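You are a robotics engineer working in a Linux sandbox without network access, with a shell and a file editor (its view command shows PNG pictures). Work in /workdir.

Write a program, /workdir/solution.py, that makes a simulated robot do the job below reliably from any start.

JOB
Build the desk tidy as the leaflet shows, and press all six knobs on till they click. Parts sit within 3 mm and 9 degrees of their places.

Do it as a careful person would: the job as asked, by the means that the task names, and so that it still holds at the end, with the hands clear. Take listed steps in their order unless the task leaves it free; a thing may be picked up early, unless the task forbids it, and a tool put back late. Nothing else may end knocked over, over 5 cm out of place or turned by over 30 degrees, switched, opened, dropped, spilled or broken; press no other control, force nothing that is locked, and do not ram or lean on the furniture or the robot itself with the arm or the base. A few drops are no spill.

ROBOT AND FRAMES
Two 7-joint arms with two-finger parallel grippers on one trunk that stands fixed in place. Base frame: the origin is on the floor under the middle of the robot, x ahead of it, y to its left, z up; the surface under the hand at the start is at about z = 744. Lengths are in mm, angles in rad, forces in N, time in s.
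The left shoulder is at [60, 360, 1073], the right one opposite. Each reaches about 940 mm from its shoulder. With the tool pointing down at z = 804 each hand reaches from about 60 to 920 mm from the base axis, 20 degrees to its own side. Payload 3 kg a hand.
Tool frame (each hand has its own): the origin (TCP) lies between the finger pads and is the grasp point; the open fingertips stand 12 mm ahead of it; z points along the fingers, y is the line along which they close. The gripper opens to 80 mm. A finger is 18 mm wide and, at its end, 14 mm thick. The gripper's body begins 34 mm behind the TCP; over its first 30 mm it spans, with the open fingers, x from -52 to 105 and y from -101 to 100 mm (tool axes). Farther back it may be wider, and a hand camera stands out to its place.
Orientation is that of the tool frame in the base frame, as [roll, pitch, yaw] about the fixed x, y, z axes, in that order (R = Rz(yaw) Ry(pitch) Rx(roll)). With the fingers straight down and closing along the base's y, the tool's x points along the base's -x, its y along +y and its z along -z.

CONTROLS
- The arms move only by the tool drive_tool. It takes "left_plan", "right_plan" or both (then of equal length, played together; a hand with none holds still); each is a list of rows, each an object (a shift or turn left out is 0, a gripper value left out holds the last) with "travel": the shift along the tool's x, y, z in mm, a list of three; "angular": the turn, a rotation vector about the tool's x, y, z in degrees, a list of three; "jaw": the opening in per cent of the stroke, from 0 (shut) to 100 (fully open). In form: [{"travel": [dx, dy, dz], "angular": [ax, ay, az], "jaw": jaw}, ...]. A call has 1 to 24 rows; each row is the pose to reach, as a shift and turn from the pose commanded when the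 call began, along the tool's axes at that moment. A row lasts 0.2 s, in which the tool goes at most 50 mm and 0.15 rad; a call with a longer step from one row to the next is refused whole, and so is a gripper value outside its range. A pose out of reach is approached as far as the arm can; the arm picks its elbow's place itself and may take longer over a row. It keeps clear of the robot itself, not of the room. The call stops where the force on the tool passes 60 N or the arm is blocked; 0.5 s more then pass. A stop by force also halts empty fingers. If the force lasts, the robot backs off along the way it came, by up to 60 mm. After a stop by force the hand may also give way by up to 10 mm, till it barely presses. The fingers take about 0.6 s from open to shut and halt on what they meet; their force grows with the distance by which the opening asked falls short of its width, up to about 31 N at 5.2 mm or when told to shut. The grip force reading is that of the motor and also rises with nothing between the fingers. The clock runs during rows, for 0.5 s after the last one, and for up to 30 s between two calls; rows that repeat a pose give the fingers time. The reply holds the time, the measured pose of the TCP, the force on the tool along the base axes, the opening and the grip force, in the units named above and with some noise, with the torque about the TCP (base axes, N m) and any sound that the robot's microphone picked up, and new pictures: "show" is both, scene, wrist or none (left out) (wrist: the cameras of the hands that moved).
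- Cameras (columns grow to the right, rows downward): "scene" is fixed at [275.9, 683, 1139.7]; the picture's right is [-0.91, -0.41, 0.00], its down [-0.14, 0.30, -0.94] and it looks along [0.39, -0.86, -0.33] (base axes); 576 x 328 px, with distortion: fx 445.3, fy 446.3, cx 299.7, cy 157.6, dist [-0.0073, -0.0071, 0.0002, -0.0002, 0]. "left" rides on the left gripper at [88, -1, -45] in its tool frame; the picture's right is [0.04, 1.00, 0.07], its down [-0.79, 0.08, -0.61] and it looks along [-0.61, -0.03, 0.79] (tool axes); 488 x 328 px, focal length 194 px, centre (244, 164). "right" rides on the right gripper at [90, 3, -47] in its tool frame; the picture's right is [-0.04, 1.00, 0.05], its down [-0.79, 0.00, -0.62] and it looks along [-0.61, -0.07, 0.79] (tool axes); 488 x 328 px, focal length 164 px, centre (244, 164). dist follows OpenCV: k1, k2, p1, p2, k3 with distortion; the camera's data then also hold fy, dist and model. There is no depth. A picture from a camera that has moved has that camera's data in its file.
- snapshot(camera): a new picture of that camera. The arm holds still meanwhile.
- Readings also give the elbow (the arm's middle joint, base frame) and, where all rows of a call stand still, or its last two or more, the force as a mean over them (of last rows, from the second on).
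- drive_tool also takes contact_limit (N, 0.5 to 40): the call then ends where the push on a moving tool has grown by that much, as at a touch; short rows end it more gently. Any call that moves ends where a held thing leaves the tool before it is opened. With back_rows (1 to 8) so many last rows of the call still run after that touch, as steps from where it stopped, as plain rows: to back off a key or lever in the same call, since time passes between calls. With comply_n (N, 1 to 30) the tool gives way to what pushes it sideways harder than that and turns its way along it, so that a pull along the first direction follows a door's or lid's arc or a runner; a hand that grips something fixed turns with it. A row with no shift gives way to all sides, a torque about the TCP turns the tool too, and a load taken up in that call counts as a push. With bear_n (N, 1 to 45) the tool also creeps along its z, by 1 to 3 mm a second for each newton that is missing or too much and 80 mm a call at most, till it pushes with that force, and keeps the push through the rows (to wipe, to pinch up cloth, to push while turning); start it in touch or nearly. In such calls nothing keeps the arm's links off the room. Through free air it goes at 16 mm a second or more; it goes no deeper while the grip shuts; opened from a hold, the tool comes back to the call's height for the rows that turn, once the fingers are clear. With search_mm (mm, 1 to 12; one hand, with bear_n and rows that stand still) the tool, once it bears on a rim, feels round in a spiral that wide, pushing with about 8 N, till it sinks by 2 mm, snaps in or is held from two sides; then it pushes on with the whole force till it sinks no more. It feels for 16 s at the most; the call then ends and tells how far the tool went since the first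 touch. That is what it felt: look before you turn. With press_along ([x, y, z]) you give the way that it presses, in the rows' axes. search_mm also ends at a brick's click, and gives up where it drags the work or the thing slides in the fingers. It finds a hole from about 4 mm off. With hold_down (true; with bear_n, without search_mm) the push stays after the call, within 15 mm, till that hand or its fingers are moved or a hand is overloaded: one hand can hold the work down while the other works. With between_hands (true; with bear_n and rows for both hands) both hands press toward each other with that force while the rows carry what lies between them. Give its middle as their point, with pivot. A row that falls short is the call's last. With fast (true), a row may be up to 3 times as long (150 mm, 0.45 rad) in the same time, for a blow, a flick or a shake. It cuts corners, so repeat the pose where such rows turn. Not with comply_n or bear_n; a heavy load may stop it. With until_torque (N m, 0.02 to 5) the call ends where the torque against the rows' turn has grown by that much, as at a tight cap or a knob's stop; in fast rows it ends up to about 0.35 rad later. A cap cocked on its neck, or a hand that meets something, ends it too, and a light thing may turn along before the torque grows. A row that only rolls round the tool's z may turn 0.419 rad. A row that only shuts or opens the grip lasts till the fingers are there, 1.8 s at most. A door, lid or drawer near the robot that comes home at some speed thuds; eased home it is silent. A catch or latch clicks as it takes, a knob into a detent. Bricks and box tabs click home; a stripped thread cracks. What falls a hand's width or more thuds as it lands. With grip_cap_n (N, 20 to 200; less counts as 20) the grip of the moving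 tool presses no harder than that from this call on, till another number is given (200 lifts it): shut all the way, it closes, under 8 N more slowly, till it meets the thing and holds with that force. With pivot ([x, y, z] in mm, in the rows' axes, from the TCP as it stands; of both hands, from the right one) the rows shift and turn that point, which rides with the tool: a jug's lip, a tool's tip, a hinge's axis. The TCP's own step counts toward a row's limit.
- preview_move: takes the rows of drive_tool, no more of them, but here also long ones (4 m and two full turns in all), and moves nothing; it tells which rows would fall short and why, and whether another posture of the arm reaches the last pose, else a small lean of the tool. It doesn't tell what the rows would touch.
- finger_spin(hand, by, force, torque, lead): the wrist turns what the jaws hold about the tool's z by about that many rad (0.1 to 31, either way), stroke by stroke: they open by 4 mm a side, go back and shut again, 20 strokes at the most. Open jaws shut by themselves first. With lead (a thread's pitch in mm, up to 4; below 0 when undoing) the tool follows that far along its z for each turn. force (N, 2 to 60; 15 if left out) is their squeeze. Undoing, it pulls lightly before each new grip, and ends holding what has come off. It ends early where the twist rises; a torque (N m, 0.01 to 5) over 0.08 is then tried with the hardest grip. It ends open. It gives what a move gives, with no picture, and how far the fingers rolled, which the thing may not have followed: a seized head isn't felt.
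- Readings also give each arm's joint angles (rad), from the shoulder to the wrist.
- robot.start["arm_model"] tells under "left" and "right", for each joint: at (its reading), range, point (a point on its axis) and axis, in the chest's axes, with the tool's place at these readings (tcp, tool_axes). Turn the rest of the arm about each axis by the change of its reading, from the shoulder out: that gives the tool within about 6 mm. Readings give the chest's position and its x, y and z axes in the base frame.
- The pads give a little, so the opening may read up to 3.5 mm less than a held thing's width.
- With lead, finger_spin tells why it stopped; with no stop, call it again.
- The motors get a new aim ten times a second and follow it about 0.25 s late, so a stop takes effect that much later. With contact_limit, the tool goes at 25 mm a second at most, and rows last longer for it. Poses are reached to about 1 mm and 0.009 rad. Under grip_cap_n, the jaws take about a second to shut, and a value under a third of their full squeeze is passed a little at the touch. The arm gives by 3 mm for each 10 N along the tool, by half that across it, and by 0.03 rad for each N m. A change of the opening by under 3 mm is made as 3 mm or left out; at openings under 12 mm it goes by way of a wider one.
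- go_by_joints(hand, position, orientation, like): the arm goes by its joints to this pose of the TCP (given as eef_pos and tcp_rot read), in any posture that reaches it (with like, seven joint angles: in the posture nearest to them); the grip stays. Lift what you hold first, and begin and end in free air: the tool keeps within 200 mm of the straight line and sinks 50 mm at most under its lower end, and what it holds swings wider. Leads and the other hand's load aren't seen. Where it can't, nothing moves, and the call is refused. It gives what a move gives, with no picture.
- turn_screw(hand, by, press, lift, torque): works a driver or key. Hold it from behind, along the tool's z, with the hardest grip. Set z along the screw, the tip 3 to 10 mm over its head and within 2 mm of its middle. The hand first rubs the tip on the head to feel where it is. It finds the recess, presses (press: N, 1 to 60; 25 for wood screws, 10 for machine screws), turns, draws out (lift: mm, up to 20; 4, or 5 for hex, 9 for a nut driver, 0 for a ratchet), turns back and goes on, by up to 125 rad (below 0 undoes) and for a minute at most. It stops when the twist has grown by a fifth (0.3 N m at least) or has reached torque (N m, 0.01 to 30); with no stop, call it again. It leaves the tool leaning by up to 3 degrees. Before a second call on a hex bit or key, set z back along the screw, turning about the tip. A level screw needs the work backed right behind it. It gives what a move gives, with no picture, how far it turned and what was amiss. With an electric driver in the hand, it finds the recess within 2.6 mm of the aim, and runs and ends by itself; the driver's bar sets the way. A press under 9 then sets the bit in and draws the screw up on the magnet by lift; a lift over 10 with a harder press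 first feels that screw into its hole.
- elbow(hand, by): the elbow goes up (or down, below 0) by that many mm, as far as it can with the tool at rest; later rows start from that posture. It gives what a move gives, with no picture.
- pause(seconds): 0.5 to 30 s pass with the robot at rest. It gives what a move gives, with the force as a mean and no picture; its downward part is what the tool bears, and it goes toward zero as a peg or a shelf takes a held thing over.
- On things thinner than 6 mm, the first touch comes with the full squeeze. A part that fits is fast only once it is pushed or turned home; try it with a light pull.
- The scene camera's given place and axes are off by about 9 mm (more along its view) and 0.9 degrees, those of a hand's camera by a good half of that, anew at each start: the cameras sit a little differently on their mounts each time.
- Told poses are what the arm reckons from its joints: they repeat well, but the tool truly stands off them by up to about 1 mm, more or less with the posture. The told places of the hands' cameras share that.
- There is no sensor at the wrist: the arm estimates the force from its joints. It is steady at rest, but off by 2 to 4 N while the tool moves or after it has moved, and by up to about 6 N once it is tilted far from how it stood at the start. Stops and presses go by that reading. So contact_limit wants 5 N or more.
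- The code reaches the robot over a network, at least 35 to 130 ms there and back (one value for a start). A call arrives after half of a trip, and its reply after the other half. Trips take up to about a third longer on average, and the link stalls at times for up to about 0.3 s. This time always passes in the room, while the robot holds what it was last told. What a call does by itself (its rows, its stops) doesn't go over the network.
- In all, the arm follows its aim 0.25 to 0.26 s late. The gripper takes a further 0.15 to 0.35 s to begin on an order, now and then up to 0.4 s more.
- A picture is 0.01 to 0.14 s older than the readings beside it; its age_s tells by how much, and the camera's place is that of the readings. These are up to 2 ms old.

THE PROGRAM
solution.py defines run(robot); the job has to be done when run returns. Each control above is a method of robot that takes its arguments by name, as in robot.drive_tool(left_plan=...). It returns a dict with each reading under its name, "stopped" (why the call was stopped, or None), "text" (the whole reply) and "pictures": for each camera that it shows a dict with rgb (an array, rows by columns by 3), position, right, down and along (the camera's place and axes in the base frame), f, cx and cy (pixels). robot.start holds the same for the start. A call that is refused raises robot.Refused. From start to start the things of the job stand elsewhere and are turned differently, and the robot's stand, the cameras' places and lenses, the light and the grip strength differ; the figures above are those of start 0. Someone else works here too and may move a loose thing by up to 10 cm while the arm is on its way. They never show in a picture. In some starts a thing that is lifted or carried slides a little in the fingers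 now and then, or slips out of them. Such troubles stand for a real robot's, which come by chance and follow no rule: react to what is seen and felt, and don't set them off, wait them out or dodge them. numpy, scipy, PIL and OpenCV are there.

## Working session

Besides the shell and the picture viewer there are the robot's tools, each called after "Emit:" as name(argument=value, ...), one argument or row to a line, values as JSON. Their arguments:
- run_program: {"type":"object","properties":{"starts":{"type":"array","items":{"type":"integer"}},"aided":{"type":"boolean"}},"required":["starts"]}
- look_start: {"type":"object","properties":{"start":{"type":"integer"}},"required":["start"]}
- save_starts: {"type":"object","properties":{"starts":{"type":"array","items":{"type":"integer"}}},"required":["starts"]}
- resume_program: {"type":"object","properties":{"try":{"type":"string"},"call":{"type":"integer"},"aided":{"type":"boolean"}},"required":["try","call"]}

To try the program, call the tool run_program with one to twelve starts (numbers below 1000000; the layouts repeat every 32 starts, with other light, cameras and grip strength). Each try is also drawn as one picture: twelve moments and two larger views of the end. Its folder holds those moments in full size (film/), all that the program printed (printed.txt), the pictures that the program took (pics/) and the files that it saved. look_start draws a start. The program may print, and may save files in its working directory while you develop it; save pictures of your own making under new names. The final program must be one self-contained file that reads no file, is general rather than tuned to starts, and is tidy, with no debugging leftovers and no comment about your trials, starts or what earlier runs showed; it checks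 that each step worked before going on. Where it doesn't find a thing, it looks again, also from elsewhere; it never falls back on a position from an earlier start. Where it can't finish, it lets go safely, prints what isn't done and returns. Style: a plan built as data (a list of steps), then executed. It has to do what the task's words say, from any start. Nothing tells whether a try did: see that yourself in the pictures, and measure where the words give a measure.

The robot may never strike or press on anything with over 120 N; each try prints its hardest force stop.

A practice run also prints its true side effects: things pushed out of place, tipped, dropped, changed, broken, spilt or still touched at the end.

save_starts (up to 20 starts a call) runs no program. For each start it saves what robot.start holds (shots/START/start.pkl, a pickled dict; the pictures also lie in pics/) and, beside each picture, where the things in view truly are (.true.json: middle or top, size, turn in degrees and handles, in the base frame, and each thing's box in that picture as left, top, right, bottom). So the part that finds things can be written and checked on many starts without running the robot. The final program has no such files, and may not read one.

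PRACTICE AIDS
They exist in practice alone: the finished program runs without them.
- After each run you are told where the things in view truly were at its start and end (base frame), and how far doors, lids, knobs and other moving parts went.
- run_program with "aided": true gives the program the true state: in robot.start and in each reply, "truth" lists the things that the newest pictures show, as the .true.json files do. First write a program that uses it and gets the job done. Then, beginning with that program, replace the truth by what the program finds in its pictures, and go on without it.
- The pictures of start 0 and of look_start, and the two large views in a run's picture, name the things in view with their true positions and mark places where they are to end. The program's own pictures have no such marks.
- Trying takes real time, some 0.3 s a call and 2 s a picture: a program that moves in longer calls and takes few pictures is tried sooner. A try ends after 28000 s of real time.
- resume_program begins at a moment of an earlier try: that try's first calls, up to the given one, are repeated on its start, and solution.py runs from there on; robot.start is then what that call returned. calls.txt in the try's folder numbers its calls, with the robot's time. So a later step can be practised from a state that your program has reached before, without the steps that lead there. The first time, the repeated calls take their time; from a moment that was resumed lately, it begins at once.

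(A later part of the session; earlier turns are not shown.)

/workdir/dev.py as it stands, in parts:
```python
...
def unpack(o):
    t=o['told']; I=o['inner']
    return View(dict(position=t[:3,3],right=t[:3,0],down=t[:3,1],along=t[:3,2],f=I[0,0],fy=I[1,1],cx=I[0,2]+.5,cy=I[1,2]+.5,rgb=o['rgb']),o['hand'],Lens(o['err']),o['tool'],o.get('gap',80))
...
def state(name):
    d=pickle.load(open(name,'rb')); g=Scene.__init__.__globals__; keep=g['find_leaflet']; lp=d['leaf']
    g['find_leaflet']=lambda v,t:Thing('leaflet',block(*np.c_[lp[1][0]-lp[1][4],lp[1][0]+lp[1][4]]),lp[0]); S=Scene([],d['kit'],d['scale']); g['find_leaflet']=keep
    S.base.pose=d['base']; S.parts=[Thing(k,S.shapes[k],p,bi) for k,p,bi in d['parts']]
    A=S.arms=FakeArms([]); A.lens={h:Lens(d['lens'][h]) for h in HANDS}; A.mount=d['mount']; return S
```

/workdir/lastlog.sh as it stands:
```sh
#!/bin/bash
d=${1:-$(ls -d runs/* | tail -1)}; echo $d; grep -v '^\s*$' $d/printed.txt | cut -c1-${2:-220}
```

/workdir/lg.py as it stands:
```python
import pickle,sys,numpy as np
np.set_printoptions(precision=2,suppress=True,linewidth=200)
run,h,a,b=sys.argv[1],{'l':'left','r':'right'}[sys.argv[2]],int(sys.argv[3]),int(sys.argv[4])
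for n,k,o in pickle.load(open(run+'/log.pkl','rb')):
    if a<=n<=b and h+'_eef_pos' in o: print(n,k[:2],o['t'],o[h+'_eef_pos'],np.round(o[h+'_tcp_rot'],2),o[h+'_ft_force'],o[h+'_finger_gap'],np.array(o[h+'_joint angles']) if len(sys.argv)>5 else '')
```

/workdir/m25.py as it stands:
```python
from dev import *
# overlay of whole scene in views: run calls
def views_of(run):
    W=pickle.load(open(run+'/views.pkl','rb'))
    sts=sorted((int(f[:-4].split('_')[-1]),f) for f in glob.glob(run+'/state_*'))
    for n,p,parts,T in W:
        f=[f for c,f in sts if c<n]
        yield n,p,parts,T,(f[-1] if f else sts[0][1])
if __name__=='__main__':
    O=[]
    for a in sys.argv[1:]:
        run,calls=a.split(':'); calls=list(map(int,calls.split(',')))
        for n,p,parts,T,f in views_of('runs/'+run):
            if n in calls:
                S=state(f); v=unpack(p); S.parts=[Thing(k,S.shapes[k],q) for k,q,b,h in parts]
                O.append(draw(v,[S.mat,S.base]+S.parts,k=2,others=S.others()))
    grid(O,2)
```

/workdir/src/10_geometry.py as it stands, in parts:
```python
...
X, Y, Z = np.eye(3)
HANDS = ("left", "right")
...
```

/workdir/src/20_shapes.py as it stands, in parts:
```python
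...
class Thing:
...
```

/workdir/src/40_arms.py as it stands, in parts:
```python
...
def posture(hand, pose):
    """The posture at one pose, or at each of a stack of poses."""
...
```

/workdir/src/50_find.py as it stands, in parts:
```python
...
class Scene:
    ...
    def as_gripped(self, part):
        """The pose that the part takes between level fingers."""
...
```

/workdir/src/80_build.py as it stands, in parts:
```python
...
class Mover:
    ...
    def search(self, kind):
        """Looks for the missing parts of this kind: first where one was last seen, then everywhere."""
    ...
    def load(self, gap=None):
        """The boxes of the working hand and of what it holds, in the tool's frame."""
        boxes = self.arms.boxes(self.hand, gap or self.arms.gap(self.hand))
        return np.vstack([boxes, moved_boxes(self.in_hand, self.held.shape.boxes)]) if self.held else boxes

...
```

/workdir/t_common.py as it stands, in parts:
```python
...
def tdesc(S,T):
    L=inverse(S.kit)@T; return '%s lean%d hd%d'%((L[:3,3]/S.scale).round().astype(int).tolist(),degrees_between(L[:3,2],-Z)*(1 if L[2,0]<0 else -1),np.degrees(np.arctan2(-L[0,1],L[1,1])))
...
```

View /workdir/v/a.png

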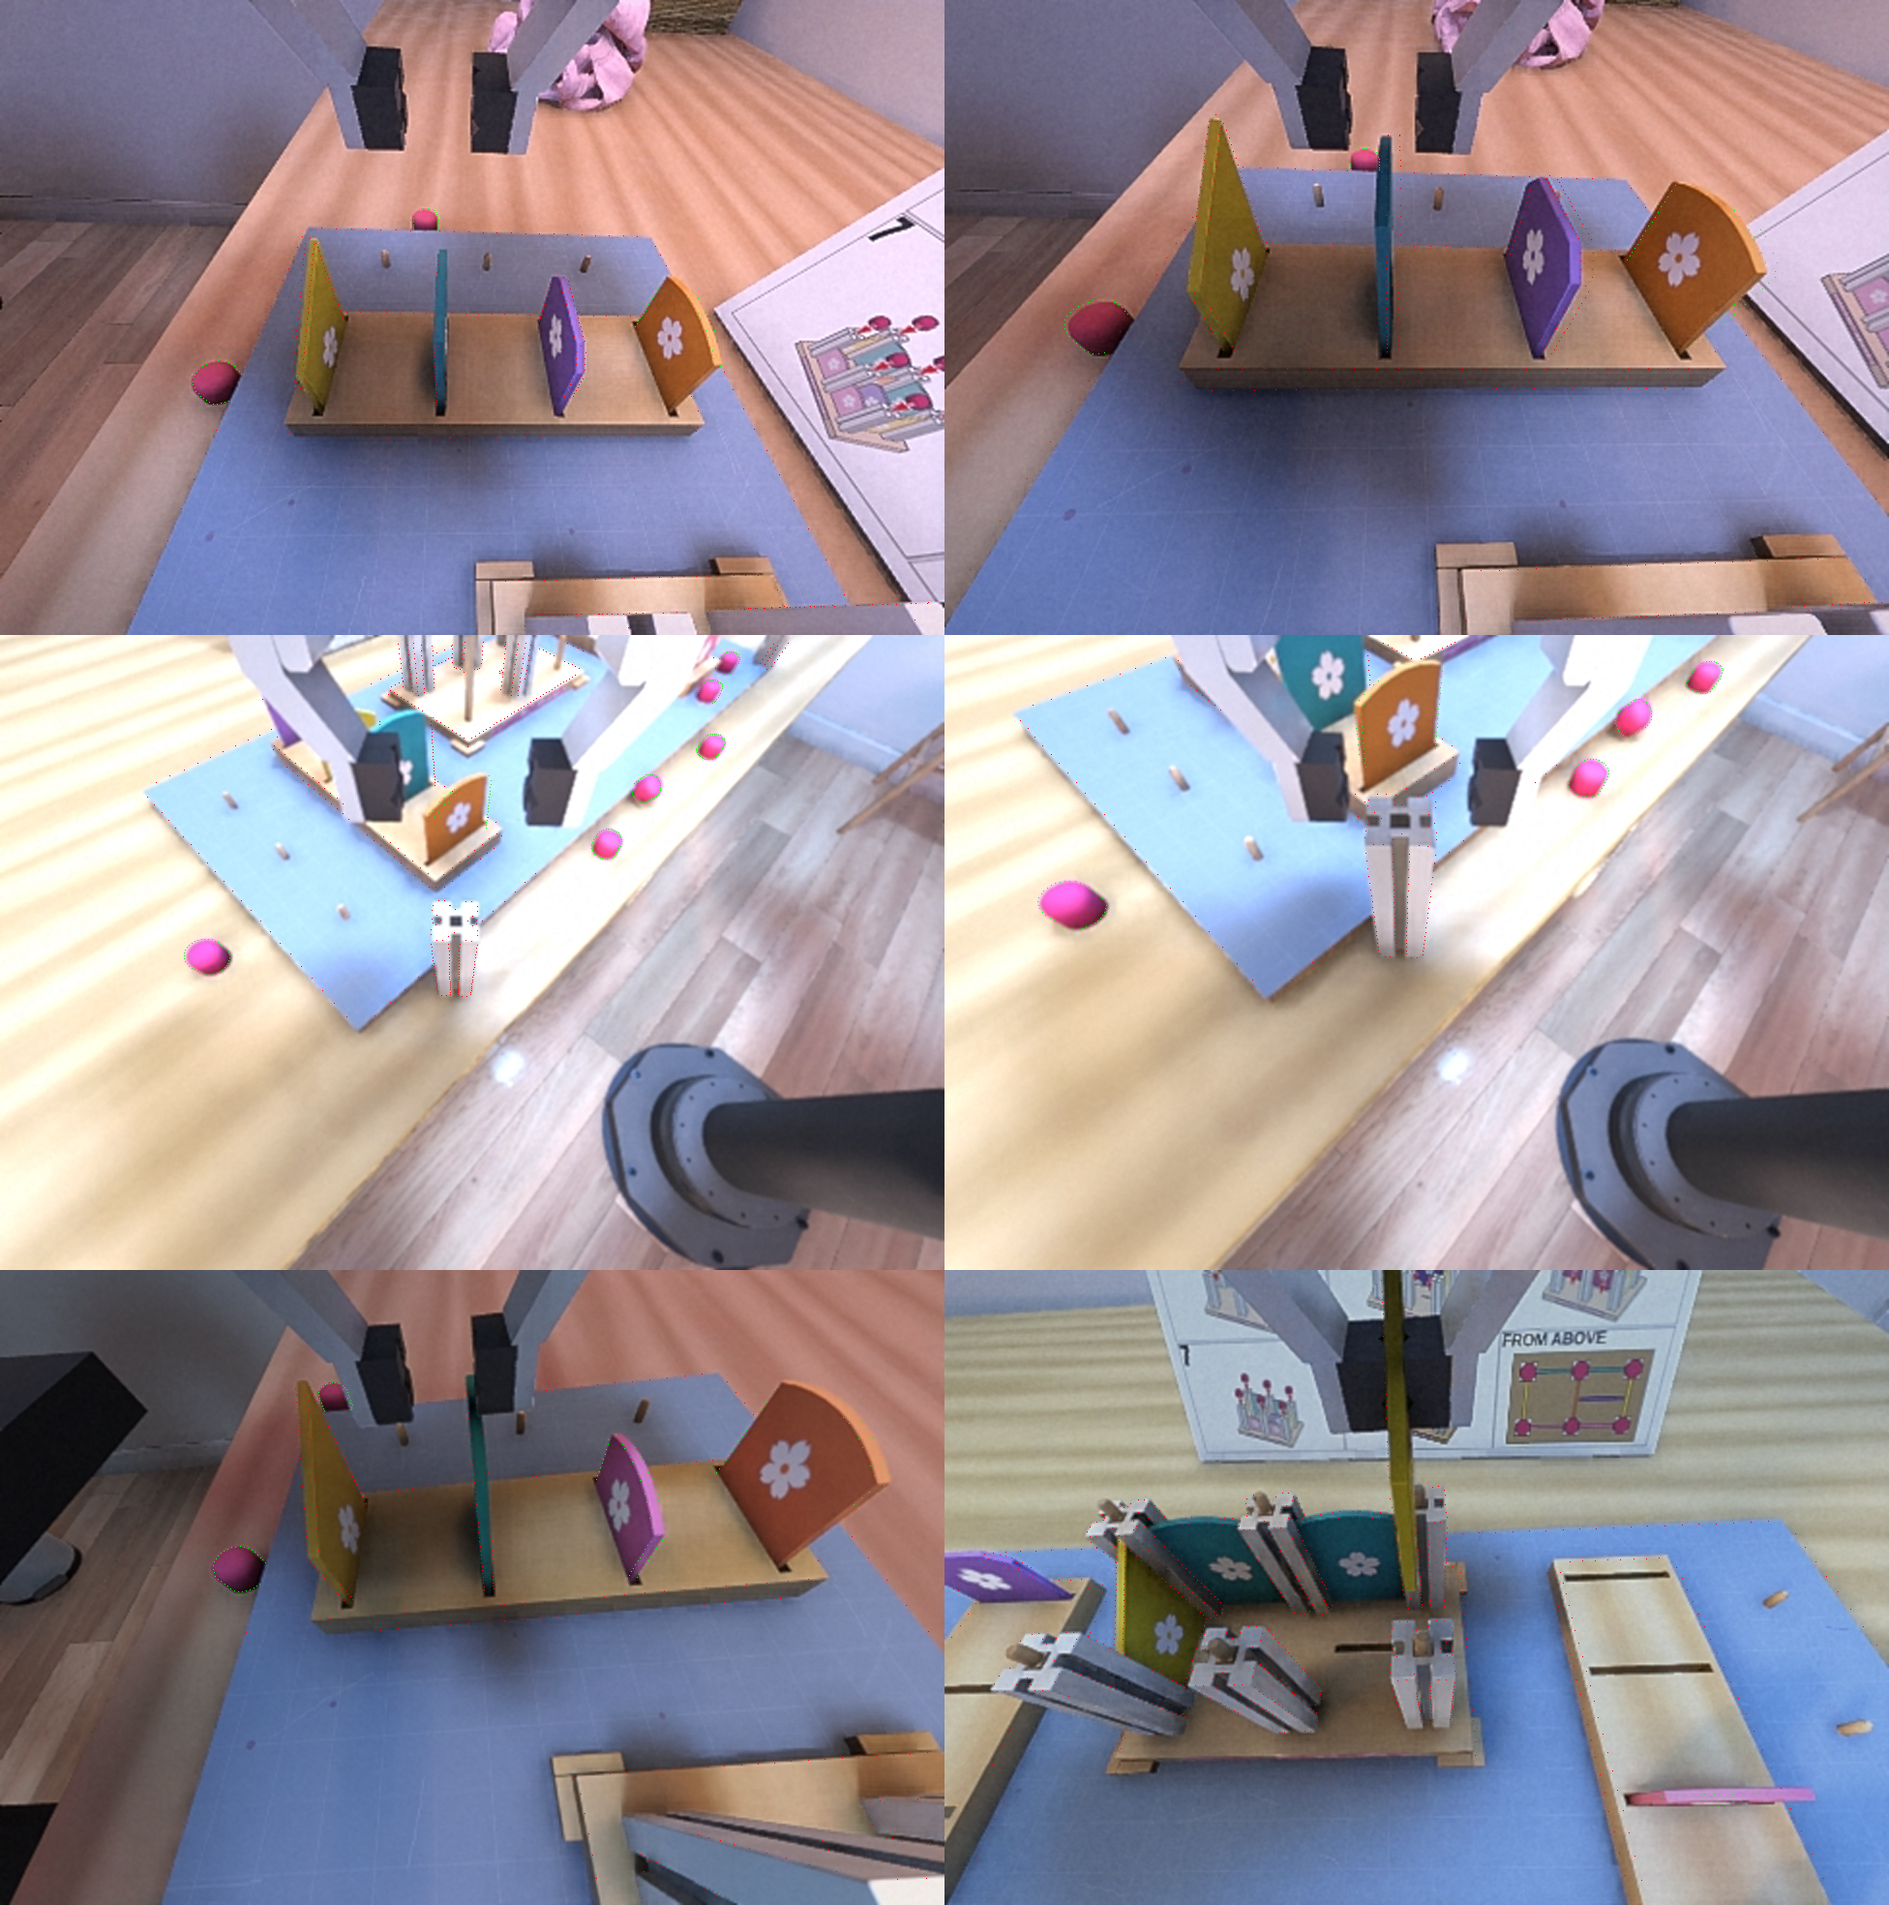

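```bash
cd /workdir && python lg.py runs/018_start141 r 251 261 j; python - <<'E'
from m25 import *
for n,p,parts,T,f in views_of('runs/018_start141'):
    if n in (256,259):
        v=unpack(p); print(n,v.tool[:3,3],[q[:3,3] for k,q,b,h in parts if k=='teal'],[t['centre'] for t in T if 'teal' in t['name']], posture('right',v.tool))
E
```

```text
252 dr 395.4 [557.5, 212.1, 893.2] [ 3.13 -0.01 -1.48] [1.3, -2.0, -1.1] 26.9 [ 0.64  0.91  0.33  1.18 -0.29  1.11 -0.68]
253 dr 396.5 [557.5, 212.1, 893.2] [ 3.13 -0.01 -1.48] [1.5, -2.0, -1.2] 26.9 [ 0.64  0.91  0.33  1.18 -0.29  1.11 -0.68]
254 dr 397.6 [557.5, 212.1, 893.2] [ 3.13 -0.01 -1.48] [1.6, -1.9, -1.0] 17.9 [ 0.64  0.91  0.33  1.18 -0.29  1.11 -0.68]
255 dr 398.8 [557.5, 212.1, 893.2] [ 3.13 -0.01 -1.48] [1.6, -2.0, -1.0] 17.9 [ 0.64  0.91  0.33  1.18 -0.29  1.11 -0.68]
257 dr 400.2 [558.3, 212.9, 846.3] [ 3.13 -0.01 -1.48] [0.9, -1.8, 0.7] 17.9 [ 0.65  0.98  0.32  1.18 -0.3   1.04 -0.67]
258 dr 401.4 [558.4, 212.9, 846.3] [ 3.13 -0.01 -1.48] [0.7, -1.7, 0.6] 17.9 [ 0.65  0.98  0.32  1.18 -0.3   1.04 -0.67]
260 dr 402.6 [559.5, 213.4, 845.1] [ 3.13 -0.01 -1.48] [1.3, -2.0, -0.3] 17.9 [ 0.65  0.98  0.31  1.17 -0.3   1.04 -0.67]
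261 dr 408.0 [376.5, -500.5, 1037.8] [ 3.14  0.   -3.14] [0.9, -0.3, -1.5] 17.9 [-0.24 -0.61 -0.18  2.73 -0.12  1.01 -0.32]
256 [557.48 212.05 893.37] [array([567.61, 214.23, 761.58]), array([ 653.07, -138.08,  761.55])] [[567.0, 214.0, 798.0], [653.0, -139.0, 798.0]] Posture(wrist=array([ 501.51,  147.59, 1101.47]), forearm=array([ 0.58,  0.66, -0.48]), stretch=np.float64(673.3441868803689), swivel=np.float64(0.028191971456668977), bend=np.float64(62.33887250776444), roll=np.float64(-46.529752863903354))
259 [558.69 212.96 846.57] [array([567.21, 214.7 , 761.58]), array([ 652.05, -138.31,  761.55])] [[567.0, 214.0, 798.0], [653.0, -139.0, 798.0]] Posture(wrist=array([ 502.83,  148.25, 1054.62]), forearm=array([ 0.56,  0.64, -0.53]), stretch=np.float64(674.348399404278), swivel=np.float64(0.17248591013874096), bend=np.float64(58.52222969357945), roll=np.float64(-46.241938916740025))
```

```bash
cd /workdir && python - <<'E'
from m25 import *
for n,p,parts,T,f in views_of('runs/018_start141'):
    if n in (256,259):
        S=state(f); v=unpack(p); print(f,n,tdesc(S,v.tool),[(tdesc(S,q),q[:3,2]) for k,q,b,h in parts if k=='teal'])
        S.parts=[Thing(k,S.shapes[k],q) for k,q,b,h in parts]
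        print([tdesc(S,S.as_gripped(t)) for t in S.parts if t.kind=='teal'], S.kit)
        print(inverse(v.tool)@v.camera)
E
./lastlog.sh runs/018_start141 200 | grep -B12 'STEP 6'
```

```text
runs/018_start141/state_6_251.pkl 256 [-40, 188, 142] lean0 hd90 [('[-30, 190, 3] lean-179 hd-90', array([0., 0., 1.])), ('[30, -189, 3] lean-179 hd90', array([0., 0., 1.]))]
['[-30, 190, 3] lean179 hd-90', '[30, -189, 3] lean179 hd90'] [[  1.    -0.08   0.   610.33]
 [  0.08   1.     0.    37.86]
 [ -0.     0.     1.   759.01]
 [  0.     0.     0.     1.  ]]
[[ -0.06  -0.86  -0.51  92.28]
 [  1.    -0.08   0.02  -5.62]
 [ -0.06  -0.51   0.86 -42.51]
 [  0.     0.     0.     1.  ]]
runs/018_start141/state_6_251.pkl 259 [-39, 189, 93] lean0 hd90 [('[-30, 190, 3] lean-179 hd-90', array([-0., -0.,  1.])), ('[28, -189, 3] lean-179 hd90', array([0., 0., 1.]))]
['[-30, 190, 3] lean179 hd-90', '[30, -189, 3] lean179 hd90'] [[  1.    -0.08   0.   610.33]
 [  0.08   1.     0.    37.86]
 [ -0.     0.     1.   759.01]
 [  0.     0.     0.     1.  ]]
[[ -0.06  -0.86  -0.51  92.63]
 [  1.    -0.08   0.02  -5.36]
 [ -0.06  -0.51   0.86 -42.48]
 [  0.     0.     0.     1.  ]]
  lower 0.5 -1.0 [-0.51 -0.17 -0.6 ] [-1.  -1.6 -1.5]
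  #215 refit post 0.98/100 [-0.12 -0.56 -0.91  0.13]
STEP 5 front left post call 215
 pick right 1.8 [-121, 278, 72] lean0 hd23 -> [15, 70, 84] lean0 hd0  t=338
 untwist [1.356, 0.852, -1.021] [0.845, 0.576, -0.304]
  #225 refit post 0.95/117 [ 0.02  0.05 -0.01 -0.35]
  #228 refit post 0.94/103 [ 0.29  0.19 -0.03  0.03]
  #236 hold 0.94/71 [-0.11 -0.7  -0.5   0.57  0.15 -0.07]
  steer [ 0.17  0.09 87.13] [-0.02 -0.11 -0.26]
  lower -0.3 67.2 [ 0.2   0.29 66.83] [ 0.5  0.3 -0.1]
  lower 1.2 -1.0 [-0.21 -0.47  0.13] [0.3 0.1 1.8]
  #251 refit post 0.99/112 [ 0.47 -0.29 -0.4  -0.21]
STEP 6 left teal back panel call 251
```

```bash
cd /workdir && python lg.py runs/018_start141 r 213 251 j; python - <<'E'
from m25 import *
for f in sorted(glob.glob('runs/018_start141/state_*'),key=lambda f:int(f[:-4].split('_')[-1])):
    d=pickle.load(open(f,'rb')); n=int(f[:-4].split('_')[-1])
    L=[o for c,k,o in pickle.load(open('runs/018_start141/log.pkl','rb')) if c<=n and 'right_eef_pos' in o][-1]
    print(n,[(d['aim'][h][:3,3]-d['bias'][h][:3]-L[h+'_eef_pos']) for h in HANDS])
E
```

```text
213 dr 335.9 [383.5, -502.7, 1040.0] [-3.14 -0.01 -3.13] [1.3, -1.5, -0.5] 26.9 [ 0.09 -0.64 -0.49  2.7  -0.34  1.06 -0.15]
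214 dr 338.0 [383.5, -502.7, 1040.0] [-3.14 -0.01 -3.13] [1.6, -1.1, -0.2] 26.9 [ 0.09 -0.64 -0.49  2.7  -0.34  1.06 -0.15]
216 dr 340.1 [383.5, -502.6, 1040.0] [-3.14 -0.01 -3.13] [1.4, -1.2, 0.1] 26.9 [ 0.09 -0.64 -0.49  2.7  -0.34  1.06 -0.15]
217 go 342.0 [383.5, -502.6, 1040.1] [-3.14 -0.01 -3.13] [1.0, -1.1, -0.6] 26.9 [ 0.09 -0.64 -0.49  2.7  -0.34  1.06 -0.15]
218 dr 346.4 [383.4, -502.6, 1039.9] [-3.14 -0.01 -3.13] [1.1, -1.3, -0.1] 26.9 [ 0.09 -0.64 -0.49  2.7  -0.34  1.06 -0.15]
219 dr 347.5 [383.4, -502.7, 1039.9] [-3.14 -0.01 -3.13] [1.4, -1.5, 0.1] 26.9 [ 0.09 -0.64 -0.49  2.7  -0.34  1.06 -0.15]
220 dr 353.0 [465.0, 288.7, 893.6] [-3.14 -0.01 -2.63] [1.9, -0.3, 0.1] 26.9 [ 0.92  0.91  0.15  1.14 -0.13  1.11  0.56]
221 dr 354.1 [465.2, 288.4, 893.7] [-3.14 -0.01 -2.63] [1.9, -0.2, -0.3] 26.9 [ 0.92  0.91  0.15  1.14 -0.13  1.11  0.56]
222 dr 355.3 [465.2, 288.4, 893.6] [-3.14 -0.01 -2.63] [1.9, -0.4, -0.3] 26.9 [ 0.92  0.91  0.15  1.14 -0.13  1.11  0.56]
223 dr 356.6 [465.2, 288.4, 893.6] [-3.14 -0.01 -2.63] [2.0, -0.4, -0.1] 34.7 [ 0.92  0.91  0.15  1.14 -0.13  1.11  0.56]
224 dr 357.8 [465.2, 288.4, 893.6] [-3.14 -0.01 -2.63] [1.8, 0.2, -0.3] 34.7 [ 0.92  0.91  0.15  1.14 -0.13  1.11  0.56]
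226 dr 359.2 [465.1, 287.3, 844.2] [-3.14 -0.01 -2.64] [0.5, -0.3, -1.1] 34.7 [ 0.92  0.98  0.14  1.15 -0.14  1.03  0.57]
227 dr 360.4 [465.0, 287.3, 844.3] [-3.14 -0.01 -2.64] [0.4, -0.6, -0.9] 34.7 [ 0.92  0.98  0.14  1.15 -0.13  1.03  0.57]
229 dr 362.2 [465.2, 288.5, 822.1] [-3.14 -0.01 -2.64] [0.0, -0.8, 0.0] 34.7 [ 0.92  1.02  0.14  1.13 -0.14  1.    0.57]
230 dr 363.5 [465.3, 288.3, 822.0] [-3.14 -0.01 -2.65] [0.2, -0.5, 0.5] 20.7 [ 0.92  1.02  0.14  1.14 -0.14  1.    0.58]
231 dr 364.7 [465.3, 288.3, 822.0] [-3.14 -0.01 -2.65] [-0.1, -0.4, 0.8] 20.7 [ 0.92  1.02  0.14  1.14 -0.14  1.    0.58]
232 dr 365.9 [465.3, 288.3, 837.4] [-3.14 -0.01 -2.65] [0.9, -0.6, -1.2] 20.7 [ 0.92  0.99  0.14  1.14 -0.13  1.03  0.58]
233 dr 367.1 [465.4, 288.3, 837.7] [-3.14 -0.01 -2.65] [1.1, -0.8, -0.8] 20.7 [ 0.92  0.99  0.14  1.14 -0.13  1.03  0.58]
234 dr 370.6 [603.0, 102.7, 923.9] [-3.14 -0.02 -3.05] [0.7, -1.0, -1.5] 20.7 [ 0.66  0.67  0.05  1.47 -0.03  1.02  0.63]
235 dr 371.8 [603.0, 102.7, 924.0] [-3.14 -0.02 -3.05] [0.8, -1.1, -1.6] 20.7 [ 0.66  0.67  0.05  1.47 -0.03  1.02  0.63]
237 dr 372.8 [602.9, 102.7, 923.7] [ 3.13 -0.01 -3.06] [0.6, -0.6, -0.7] 20.7 [ 0.67  0.66  0.05  1.49 -0.03  0.99  0.64]
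238 dr 374.0 [603.0, 102.7, 923.7] [ 3.13 -0.01 -3.06] [0.4, -0.6, -0.8] 20.7 [ 0.67  0.66  0.05  1.49 -0.03  0.99  0.64]
239 dr 374.9 [608.4, 105.5, 925.8] [ 3.13 -0.01 -3.06] [0.8, -0.4, -0.1] 20.7 [ 0.66  0.68  0.05  1.45 -0.03  1.01  0.64]
240 dr 375.6 [608.4, 105.3, 922.3] [ 3.13 -0.01 -3.06] [1.2, 0.0, 0.1] 20.7 [ 0.66  0.68  0.05  1.46 -0.03  1.    0.64]
241 dr 376.4 [609.0, 104.6, 921.1] [ 3.13 -0.01 -3.06] [0.8, -0.3, -0.3] 20.7 [ 0.66  0.68  0.05  1.46 -0.03  1.    0.64]
242 dr 377.1 [609.6, 105.2, 920.1] [ 3.13 -0.01 -3.06] [1.5, -0.3, -0.2] 20.7 [ 0.66  0.69  0.05  1.45 -0.03  1.    0.64]
243 dr 379.7 [609.6, 105.4, 899.8] [ 3.13 -0.01 -3.06] [0.5, 0.3, -0.1] 20.7 [ 0.66  0.72  0.05  1.46 -0.03  0.97  0.64]
244 dr 383.0 [609.2, 104.6, 833.1] [ 3.13 -0.01 -3.06] [0.3, 0.1, 1.8] 20.7 [ 0.66  0.82  0.04  1.46 -0.03  0.86  0.64]
245 dr 384.1 [609.2, 104.6, 831.8] [ 3.13 -0.01 -3.06] [0.1, -0.5, -0.2] 26.9 [ 0.66  0.82  0.04  1.47 -0.03  0.85  0.64]
246 dr 385.3 [609.3, 104.6, 832.0] [ 3.13 -0.01 -3.06] [0.2, -0.5, -0.7] 26.9 [ 0.66  0.82  0.04  1.47 -0.03  0.86  0.64]
247 dr 386.4 [609.0, 104.5, 851.5] [ 3.13 -0.01 -3.06] [0.9, -1.4, -1.6] 26.9 [ 0.66  0.79  0.05  1.47 -0.03  0.89  0.64]
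248 dr 387.6 [609.0, 104.6, 851.7] [ 3.13 -0.01 -3.06] [1.0, -1.2, -1.5] 26.9 [ 0.66  0.79  0.05  1.47 -0.03  0.89  0.64]
249 dr 389.7 [609.1, 104.7, 893.8] [ 3.13 -0.01 -3.06] [-0.1, -0.8, -1.3] 26.9 [ 0.66  0.72  0.05  1.47 -0.03  0.95  0.64]
250 dr 390.8 [609.1, 104.7, 893.9] [ 3.13 -0.01 -3.06] [0.0, -0.9, -1.4] 26.9 [ 0.66  0.72  0.05  1.47 -0.03  0.95  0.64]
68 [array([ 0.3,  0.8, -0.2]), array([ 0.32,  0.78, -0.1 ])]
96 [array([0.15, 0.27, 0.13]), array([-0.1,  0.2,  0.1])]
128 [array([0.61, 0.03, 0.42]), array([-0.1,  0.3,  0.1])]
155 [array([ 0.47, -0.45,  1.7 ]), array([1.83, 0.11, 3.03])]
184 [array([ 0.47, -0.45,  1.7 ]), array([2.21, 1.41, 2.84])]
215 [array([-0.52, -0.93,  0.48]), array([-3.14,  2.5 ,  0.06])]
251 [array([0.44, 0.01, 3.1 ]), array([7.77, 1.25, 5.43])]
```

```bash
cd /workdir && python lg.py runs/018_start141 r 184 213 j | cut -c1-150; ./lastlog.sh runs/018_start141 200 | grep -A14 'STEP 4';  python lg.py runs/018_start141 r 128 156 j | cut -c1-150
```

```text
185 dr 291.3 [383.2, -502.9, 1040.0] [-3.14 -0.01 -3.13] [0.0, -0.5, 0.1] 26.9 [ 0.09 -0.64 -0.49  2.7  -0.34  1.06 -0.15]
186 dr 292.4 [383.5, -502.7, 1040.0] [-3.14 -0.01 -3.13] [0.1, -0.4, 0.2] 26.9 [ 0.09 -0.64 -0.49  2.7  -0.34  1.06 -0.15]
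187 dr 297.9 [383.5, -503.0, 1039.9] [-3.14 -0.01 -3.13] [0.8, -0.7, 0.8] 26.9 [ 0.09 -0.64 -0.49  2.7  -0.34  1.06 -0.15]
188 dr 300.6 [383.5, -502.8, 1040.0] [-3.14 -0.01 -3.13] [0.5, -0.2, 0.0] 26.9 [ 0.09 -0.64 -0.49  2.7  -0.34  1.06 -0.15]
189 dr 301.9 [383.5, -502.7, 1040.0] [-3.14 -0.01 -3.13] [0.4, -0.4, 0.2] 26.9 [ 0.09 -0.64 -0.49  2.7  -0.34  1.06 -0.15]
191 dr 303.4 [383.6, -502.7, 1040.0] [-3.14 -0.01 -3.13] [1.0, -0.4, 0.2] 26.9 [ 0.09 -0.64 -0.49  2.7  -0.34  1.06 -0.15]
192 dr 304.5 [383.5, -502.7, 1040.0] [-3.14 -0.01 -3.13] [0.9, -0.4, -0.1] 26.9 [ 0.09 -0.64 -0.49  2.7  -0.34  1.06 -0.15]
194 dr 306.4 [383.5, -502.7, 1040.0] [-3.14 -0.01 -3.13] [1.0, -0.4, -0.1] 26.9 [ 0.09 -0.64 -0.49  2.7  -0.34  1.06 -0.15]
195 dr 307.5 [383.5, -502.7, 1040.0] [-3.14 -0.01 -3.13] [1.1, -0.1, -0.1] 26.9 [ 0.09 -0.64 -0.49  2.7  -0.34  1.06 -0.15]
196 dr 308.6 [383.6, -502.7, 1039.9] [-3.14 -0.01 -3.13] [1.4, -0.6, 0.2] 26.9 [ 0.09 -0.64 -0.49  2.7  -0.34  1.06 -0.15]
197 dr 314.0 [383.5, -502.7, 1040.0] [-3.14 -0.01 -3.13] [1.3, -0.4, -0.6] 26.9 [ 0.09 -0.64 -0.49  2.7  -0.34  1.06 -0.15]
198 dr 317.6 [383.6, -502.7, 1040.0] [-3.14 -0.01 -3.13] [0.9, -1.2, -0.4] 26.9 [ 0.09 -0.64 -0.49  2.7  -0.34  1.06 -0.15]
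200 dr 318.6 [383.5, -502.7, 1040.0] [-3.14 -0.01 -3.13] [0.6, -0.8, -0.3] 26.9 [ 0.09 -0.64 -0.49  2.7  -0.34  1.06 -0.15]
201 dr 319.4 [383.5, -502.7, 1040.0] [-3.14 -0.01 -3.13] [0.9, -1.1, -0.4] 26.9 [ 0.09 -0.64 -0.49  2.7  -0.34  1.06 -0.15]
202 dr 320.1 [383.5, -502.7, 1040.0] [-3.14 -0.01 -3.13] [1.1, -1.1, -0.4] 26.9 [ 0.09 -0.64 -0.49  2.7  -0.34  1.06 -0.15]
203 dr 320.8 [383.5, -502.7, 1040.0] [-3.14 -0.01 -3.13] [1.1, -1.3, -0.3] 26.9 [ 0.09 -0.64 -0.49  2.7  -0.34  1.06 -0.15]
204 dr 321.6 [383.5, -502.7, 1040.0] [-3.14 -0.01 -3.13] [1.0, -1.2, -0.4] 26.9 [ 0.09 -0.64 -0.49  2.7  -0.34  1.06 -0.15]
205 dr 323.9 [383.6, -502.7, 1040.0] [-3.14 -0.01 -3.13] [1.0, -1.9, -0.8] 26.9 [ 0.09 -0.64 -0.49  2.7  -0.34  1.06 -0.15]
206 dr 325.3 [383.6, -502.7, 1040.0] [-3.14 -0.01 -3.13] [1.0, -1.7, -0.6] 26.9 [ 0.09 -0.64 -0.49  2.7  -0.34  1.06 -0.15]
207 dr 326.0 [383.6, -502.7, 1040.0] [-3.14 -0.01 -3.13] [1.0, -1.8, -0.6] 26.9 [ 0.09 -0.64 -0.49  2.7  -0.34  1.06 -0.15]
208 dr 326.8 [383.6, -502.7, 1040.0] [-3.14 -0.01 -3.13] [1.1, -1.4, -0.5] 26.9 [ 0.09 -0.64 -0.49  2.7  -0.34  1.06 -0.15]
209 dr 327.5 [383.5, -502.7, 1040.0] [-3.14 -0.01 -3.13] [0.7, -1.5, -0.4] 26.9 [ 0.09 -0.64 -0.49  2.7  -0.34  1.06 -0.15]
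210 dr 330.1 [383.6, -502.7, 1040.0] [-3.14 -0.01 -3.13] [0.9, -1.5, -0.4] 26.9 [ 0.09 -0.64 -0.49  2.7  -0.34  1.06 -0.15]
211 dr 333.4 [383.5, -502.7, 1040.0] [-3.14 -0.01 -3.13] [1.1, -1.6, -0.6] 26.9 [ 0.09 -0.64 -0.49  2.7  -0.34  1.06 -0.15]
212 dr 334.7 [383.5, -502.7, 1040.0] [-3.14 -0.01 -3.13] [1.2, -1.3, -0.3] 26.9 [ 0.09 -0.64 -0.49  2.7  -0.34  1.06 -0.15]
213 dr 335.9 [383.5, -502.7, 1040.0] [-3.14 -0.01 -3.13] [1.3, -1.5, -0.5] 26.9 [ 0.09 -0.64 -0.49  2.7  -0.34  1.06 -0.15]
STEP 4 front right post call 184
 pick left 1.6 [-126, -243, 72] lean0 hd149 -> [15, -70, 84] lean0 hd0  t=286
  #190 refit post 0.99/106 [ 0.13 -0.08  0.01  0.08]
  #193 refit post 0.96/94 [-0.04  0.02  0.02 -0.12]
  #199 hold 0.87/86 [-0.36 -0.34  0.41  0.59 -0.16 -0.07]
  steer [ 0.37  0.4  86.58] [-0.18  0.28 -0.01]
    #205 {'stopped': "stopped in row 9 (left hand): contact"}
  lower 7.9 67.2 [ 0.74 -0.4  75.01] [-1.   0.1 -1.9]
  steer [-0.03  0.03 86.61] [-0.06  0.23  0.45]
  lower -0.1 67.2 [-1.13  0.06 67.01] [ 0.1  1.8 -0.5]
  lower 0.5 -1.0 [-0.51 -0.17 -0.6 ] [-1.  -1.6 -1.5]
  #215 refit post 0.98/100 [-0.12 -0.56 -0.91  0.13]
STEP 5 front left post call 215
 pick right 1.8 [-121, 278, 72] lean0 hd23 -> [15, 70, 84] lean0 hd0  t=338
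 untwist [1.356, 0.852, -1.021] [0.845, 0.576, -0.304]
129 dr 212.7 [379.9, -500.1, 1039.9] [-3.14 -0.   -3.14] [1.4, -1.3, -0.1] 80.1 [-0.17 -0.61 -0.23  2.72 -0.16  1.02 -0.29]
130 dr 216.7 [708.3, -283.0, 896.9] [-3.14 -0.   -2.23] [0.0, -0.8, 0.4] 80.1 [ 0.14  0.52 -0.02  1.8   0.01  0.82 -0.8 ]
131 dr 217.8 [708.3, -283.0, 896.8] [-3.14 -0.   -2.23] [0.0, -0.9, 0.3] 80.1 [ 0.14  0.52 -0.02  1.8   0.01  0.82 -0.8 ]
132 dr 219.5 [708.3, -283.1, 896.9] [-3.14 -0.   -2.23] [0.1, -0.9, 0.4] 34.4 [ 0.14  0.52 -0.02  1.8   0.01  0.82 -0.8 ]
133 dr 220.7 [708.3, -283.1, 896.8] [-3.14 -0.   -2.23] [0.2, -0.6, 0.5] 34.4 [ 0.14  0.52 -0.02  1.8   0.01  0.82 -0.8 ]
135 dr 222.3 [709.0, -283.1, 837.8] [-3.14 -0.   -2.23] [0.5, -0.5, -0.7] 34.4 [ 0.13  0.62 -0.02  1.8   0.01  0.72 -0.8 ]
137 dr 224.1 [708.5, -283.6, 815.6] [-3.14 -0.   -2.23] [0.7, -2.1, 0.9] 34.4 [ 0.13  0.67 -0.01  1.8   0.01  0.68 -0.8 ]
138 dr 225.5 [708.5, -283.6, 815.6] [-3.14 -0.   -2.23] [0.5, -2.1, 0.9] 20.7 [ 0.13  0.67 -0.01  1.8   0.01  0.68 -0.8 ]
139 dr 226.6 [708.3, -283.4, 831.5] [-3.14 -0.   -2.23] [-0.4, -2.0, -0.5] 20.7 [ 0.13  0.64 -0.01  1.8   0.    0.7  -0.8 ]
140 dr 230.4 [694.0, -21.9, 930.7] [-3.14 -0.01 -3.06] [0.6, -1.8, -0.1] 20.7 [ 0.52  0.67 -0.04  1.45  0.03  1.03  0.39]
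141 dr 231.5 [693.9, -22.0, 930.4] [-3.14 -0.01 -3.06] [0.5, -1.8, -0.3] 20.7 [ 0.52  0.67 -0.04  1.45  0.03  1.03  0.39]
143 dr 232.3 [694.0, -20.7, 929.4] [-3.14 -0.01 -3.06] [0.4, -1.9, 0.2] 20.7 [ 0.52  0.68 -0.04  1.45  0.03  1.03  0.4 ]
144 dr 233.2 [694.9, -20.4, 927.3] [-3.14 -0.01 -3.06] [0.7, -1.5, -0.1] 20.7 [ 0.52  0.68 -0.04  1.44  0.03  1.03  0.4 ]
145 dr 234.0 [694.4, -20.0, 925.4] [-3.14 -0.01 -3.06] [0.8, -1.2, 0.2] 20.7 [ 0.52  0.69 -0.04  1.44  0.03  1.02  0.4 ]
146 dr 234.7 [695.3, -20.9, 922.9] [-3.14 -0.01 -3.06] [0.7, -1.1, -1.0] 20.7 [ 0.52  0.69 -0.04  1.44  0.03  1.02  0.39]
147 dr 237.3 [695.5, -20.7, 904.7] [-3.14 -0.01 -3.06] [0.7, -1.7, 0.1] 20.7 [ 0.52  0.72 -0.04  1.45  0.03  0.99  0.39]
148 dr 240.6 [694.8, -20.7, 836.7] [-3.14 -0.01 -3.06] [-0.4, -0.6, 1.7] 20.7 [ 0.54  0.82 -0.06  1.46  0.06  0.88  0.38]
149 dr 241.7 [694.7, -20.9, 836.3] [-3.14 -0.01 -3.06] [-0.3, -0.6, 0.0] 26.9 [ 0.54  0.82 -0.06  1.46  0.06  0.88  0.38]
150 dr 242.9 [694.7, -20.9, 836.4] [-3.14 -0.01 -3.06] [-0.4, -0.8, 0.1] 26.9 [ 0.54  0.82 -0.06  1.46  0.06  0.88  0.38]
151 dr 244.0 [694.4, -20.8, 856.2] [-3.14 -0.01 -3.06] [0.4, -1.1, -0.2] 26.9 [ 0.54  0.78 -0.06  1.46  0.06  0.9   0.38]
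152 dr 245.2 [694.5, -20.8, 856.1] [-3.14 -0.01 -3.06] [0.7, -0.9, -0.3] 26.9 [ 0.54  0.78 -0.06  1.46  0.06  0.9   0.38]
153 dr 247.3 [694.8, -20.7, 896.5] [-3.14 -0.01 -3.06] [0.7, -1.8, -1.4] 26.9 [ 0.54  0.72 -0.06  1.46  0.05  0.97  0.38]
154 dr 248.4 [694.8, -20.6, 896.5] [-3.14 -0.01 -3.06] [0.6, -1.6, -1.3] 26.9 [ 0.54  0.72 -0.06  1.46  0.05  0.97  0.38]
156 dr 252.0 [437.4, 156.0, 896.6] [-3.14 -0.   -2.98] [0.1, -0.3, 0.0] 26.9 [ 0.9   0.48  0.04  1.86 -0.03  0.8   0.8 ]
```

```bash
cd /workdir
python - <<'E'
import glob,re
for d in sorted(glob.glob('/workdir/runs/01[1-8]*')):
    cur=None;out={}
    for l in open(d+'/printed.txt'):
        if l.startswith('STEP'): cur=int(l.split()[1])
        m=re.search(r'lower ([-\d.]+) ([-\d.]+) \[(.*?)\]',l)
        if m and cur is not None and 6<=cur<14 and float(m[2])>3:
            v=[float(x) for x in m[3].split()]
            out.setdefault(cur,[]).append('ok' if float(m[1])<1.5 else 'X(%.1f,%.1f,%.1f)'%(v[0],v[1],float(m[1])-18))
    if out: print(d[-12:],' | '.join('%d:%s'%(k,' '.join(v[:3])) for k,v in out.items()))
E
```

```text
017_start129 6:ok | 7:ok | 8:ok | 9:ok | 10:ok | 11:ok ok | 12:ok | 13:ok
017_start138 6:ok | 7:ok | 8:ok | 9:ok | 10:ok ok | 11:ok ok | 12:ok ok | 13:ok ok
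017_start147 6:ok | 7:ok | 8:ok | 9:ok | 10:ok | 11:ok | 12:ok ok | 13:ok ok
018_start128 6:X(-0.6,-0.7,2.8) ok ok
018_start130 6:ok | 7:ok | 8:ok | 9:X(0.4,0.3,-1.6) X(-1.4,0.2,-3.0) X(0.8,-0.1,-2.1)
018_start155 6:ok | 7:ok | 8:ok | 9:ok | 10:ok | 11:ok ok | 12:ok ok | 13:ok ok
```

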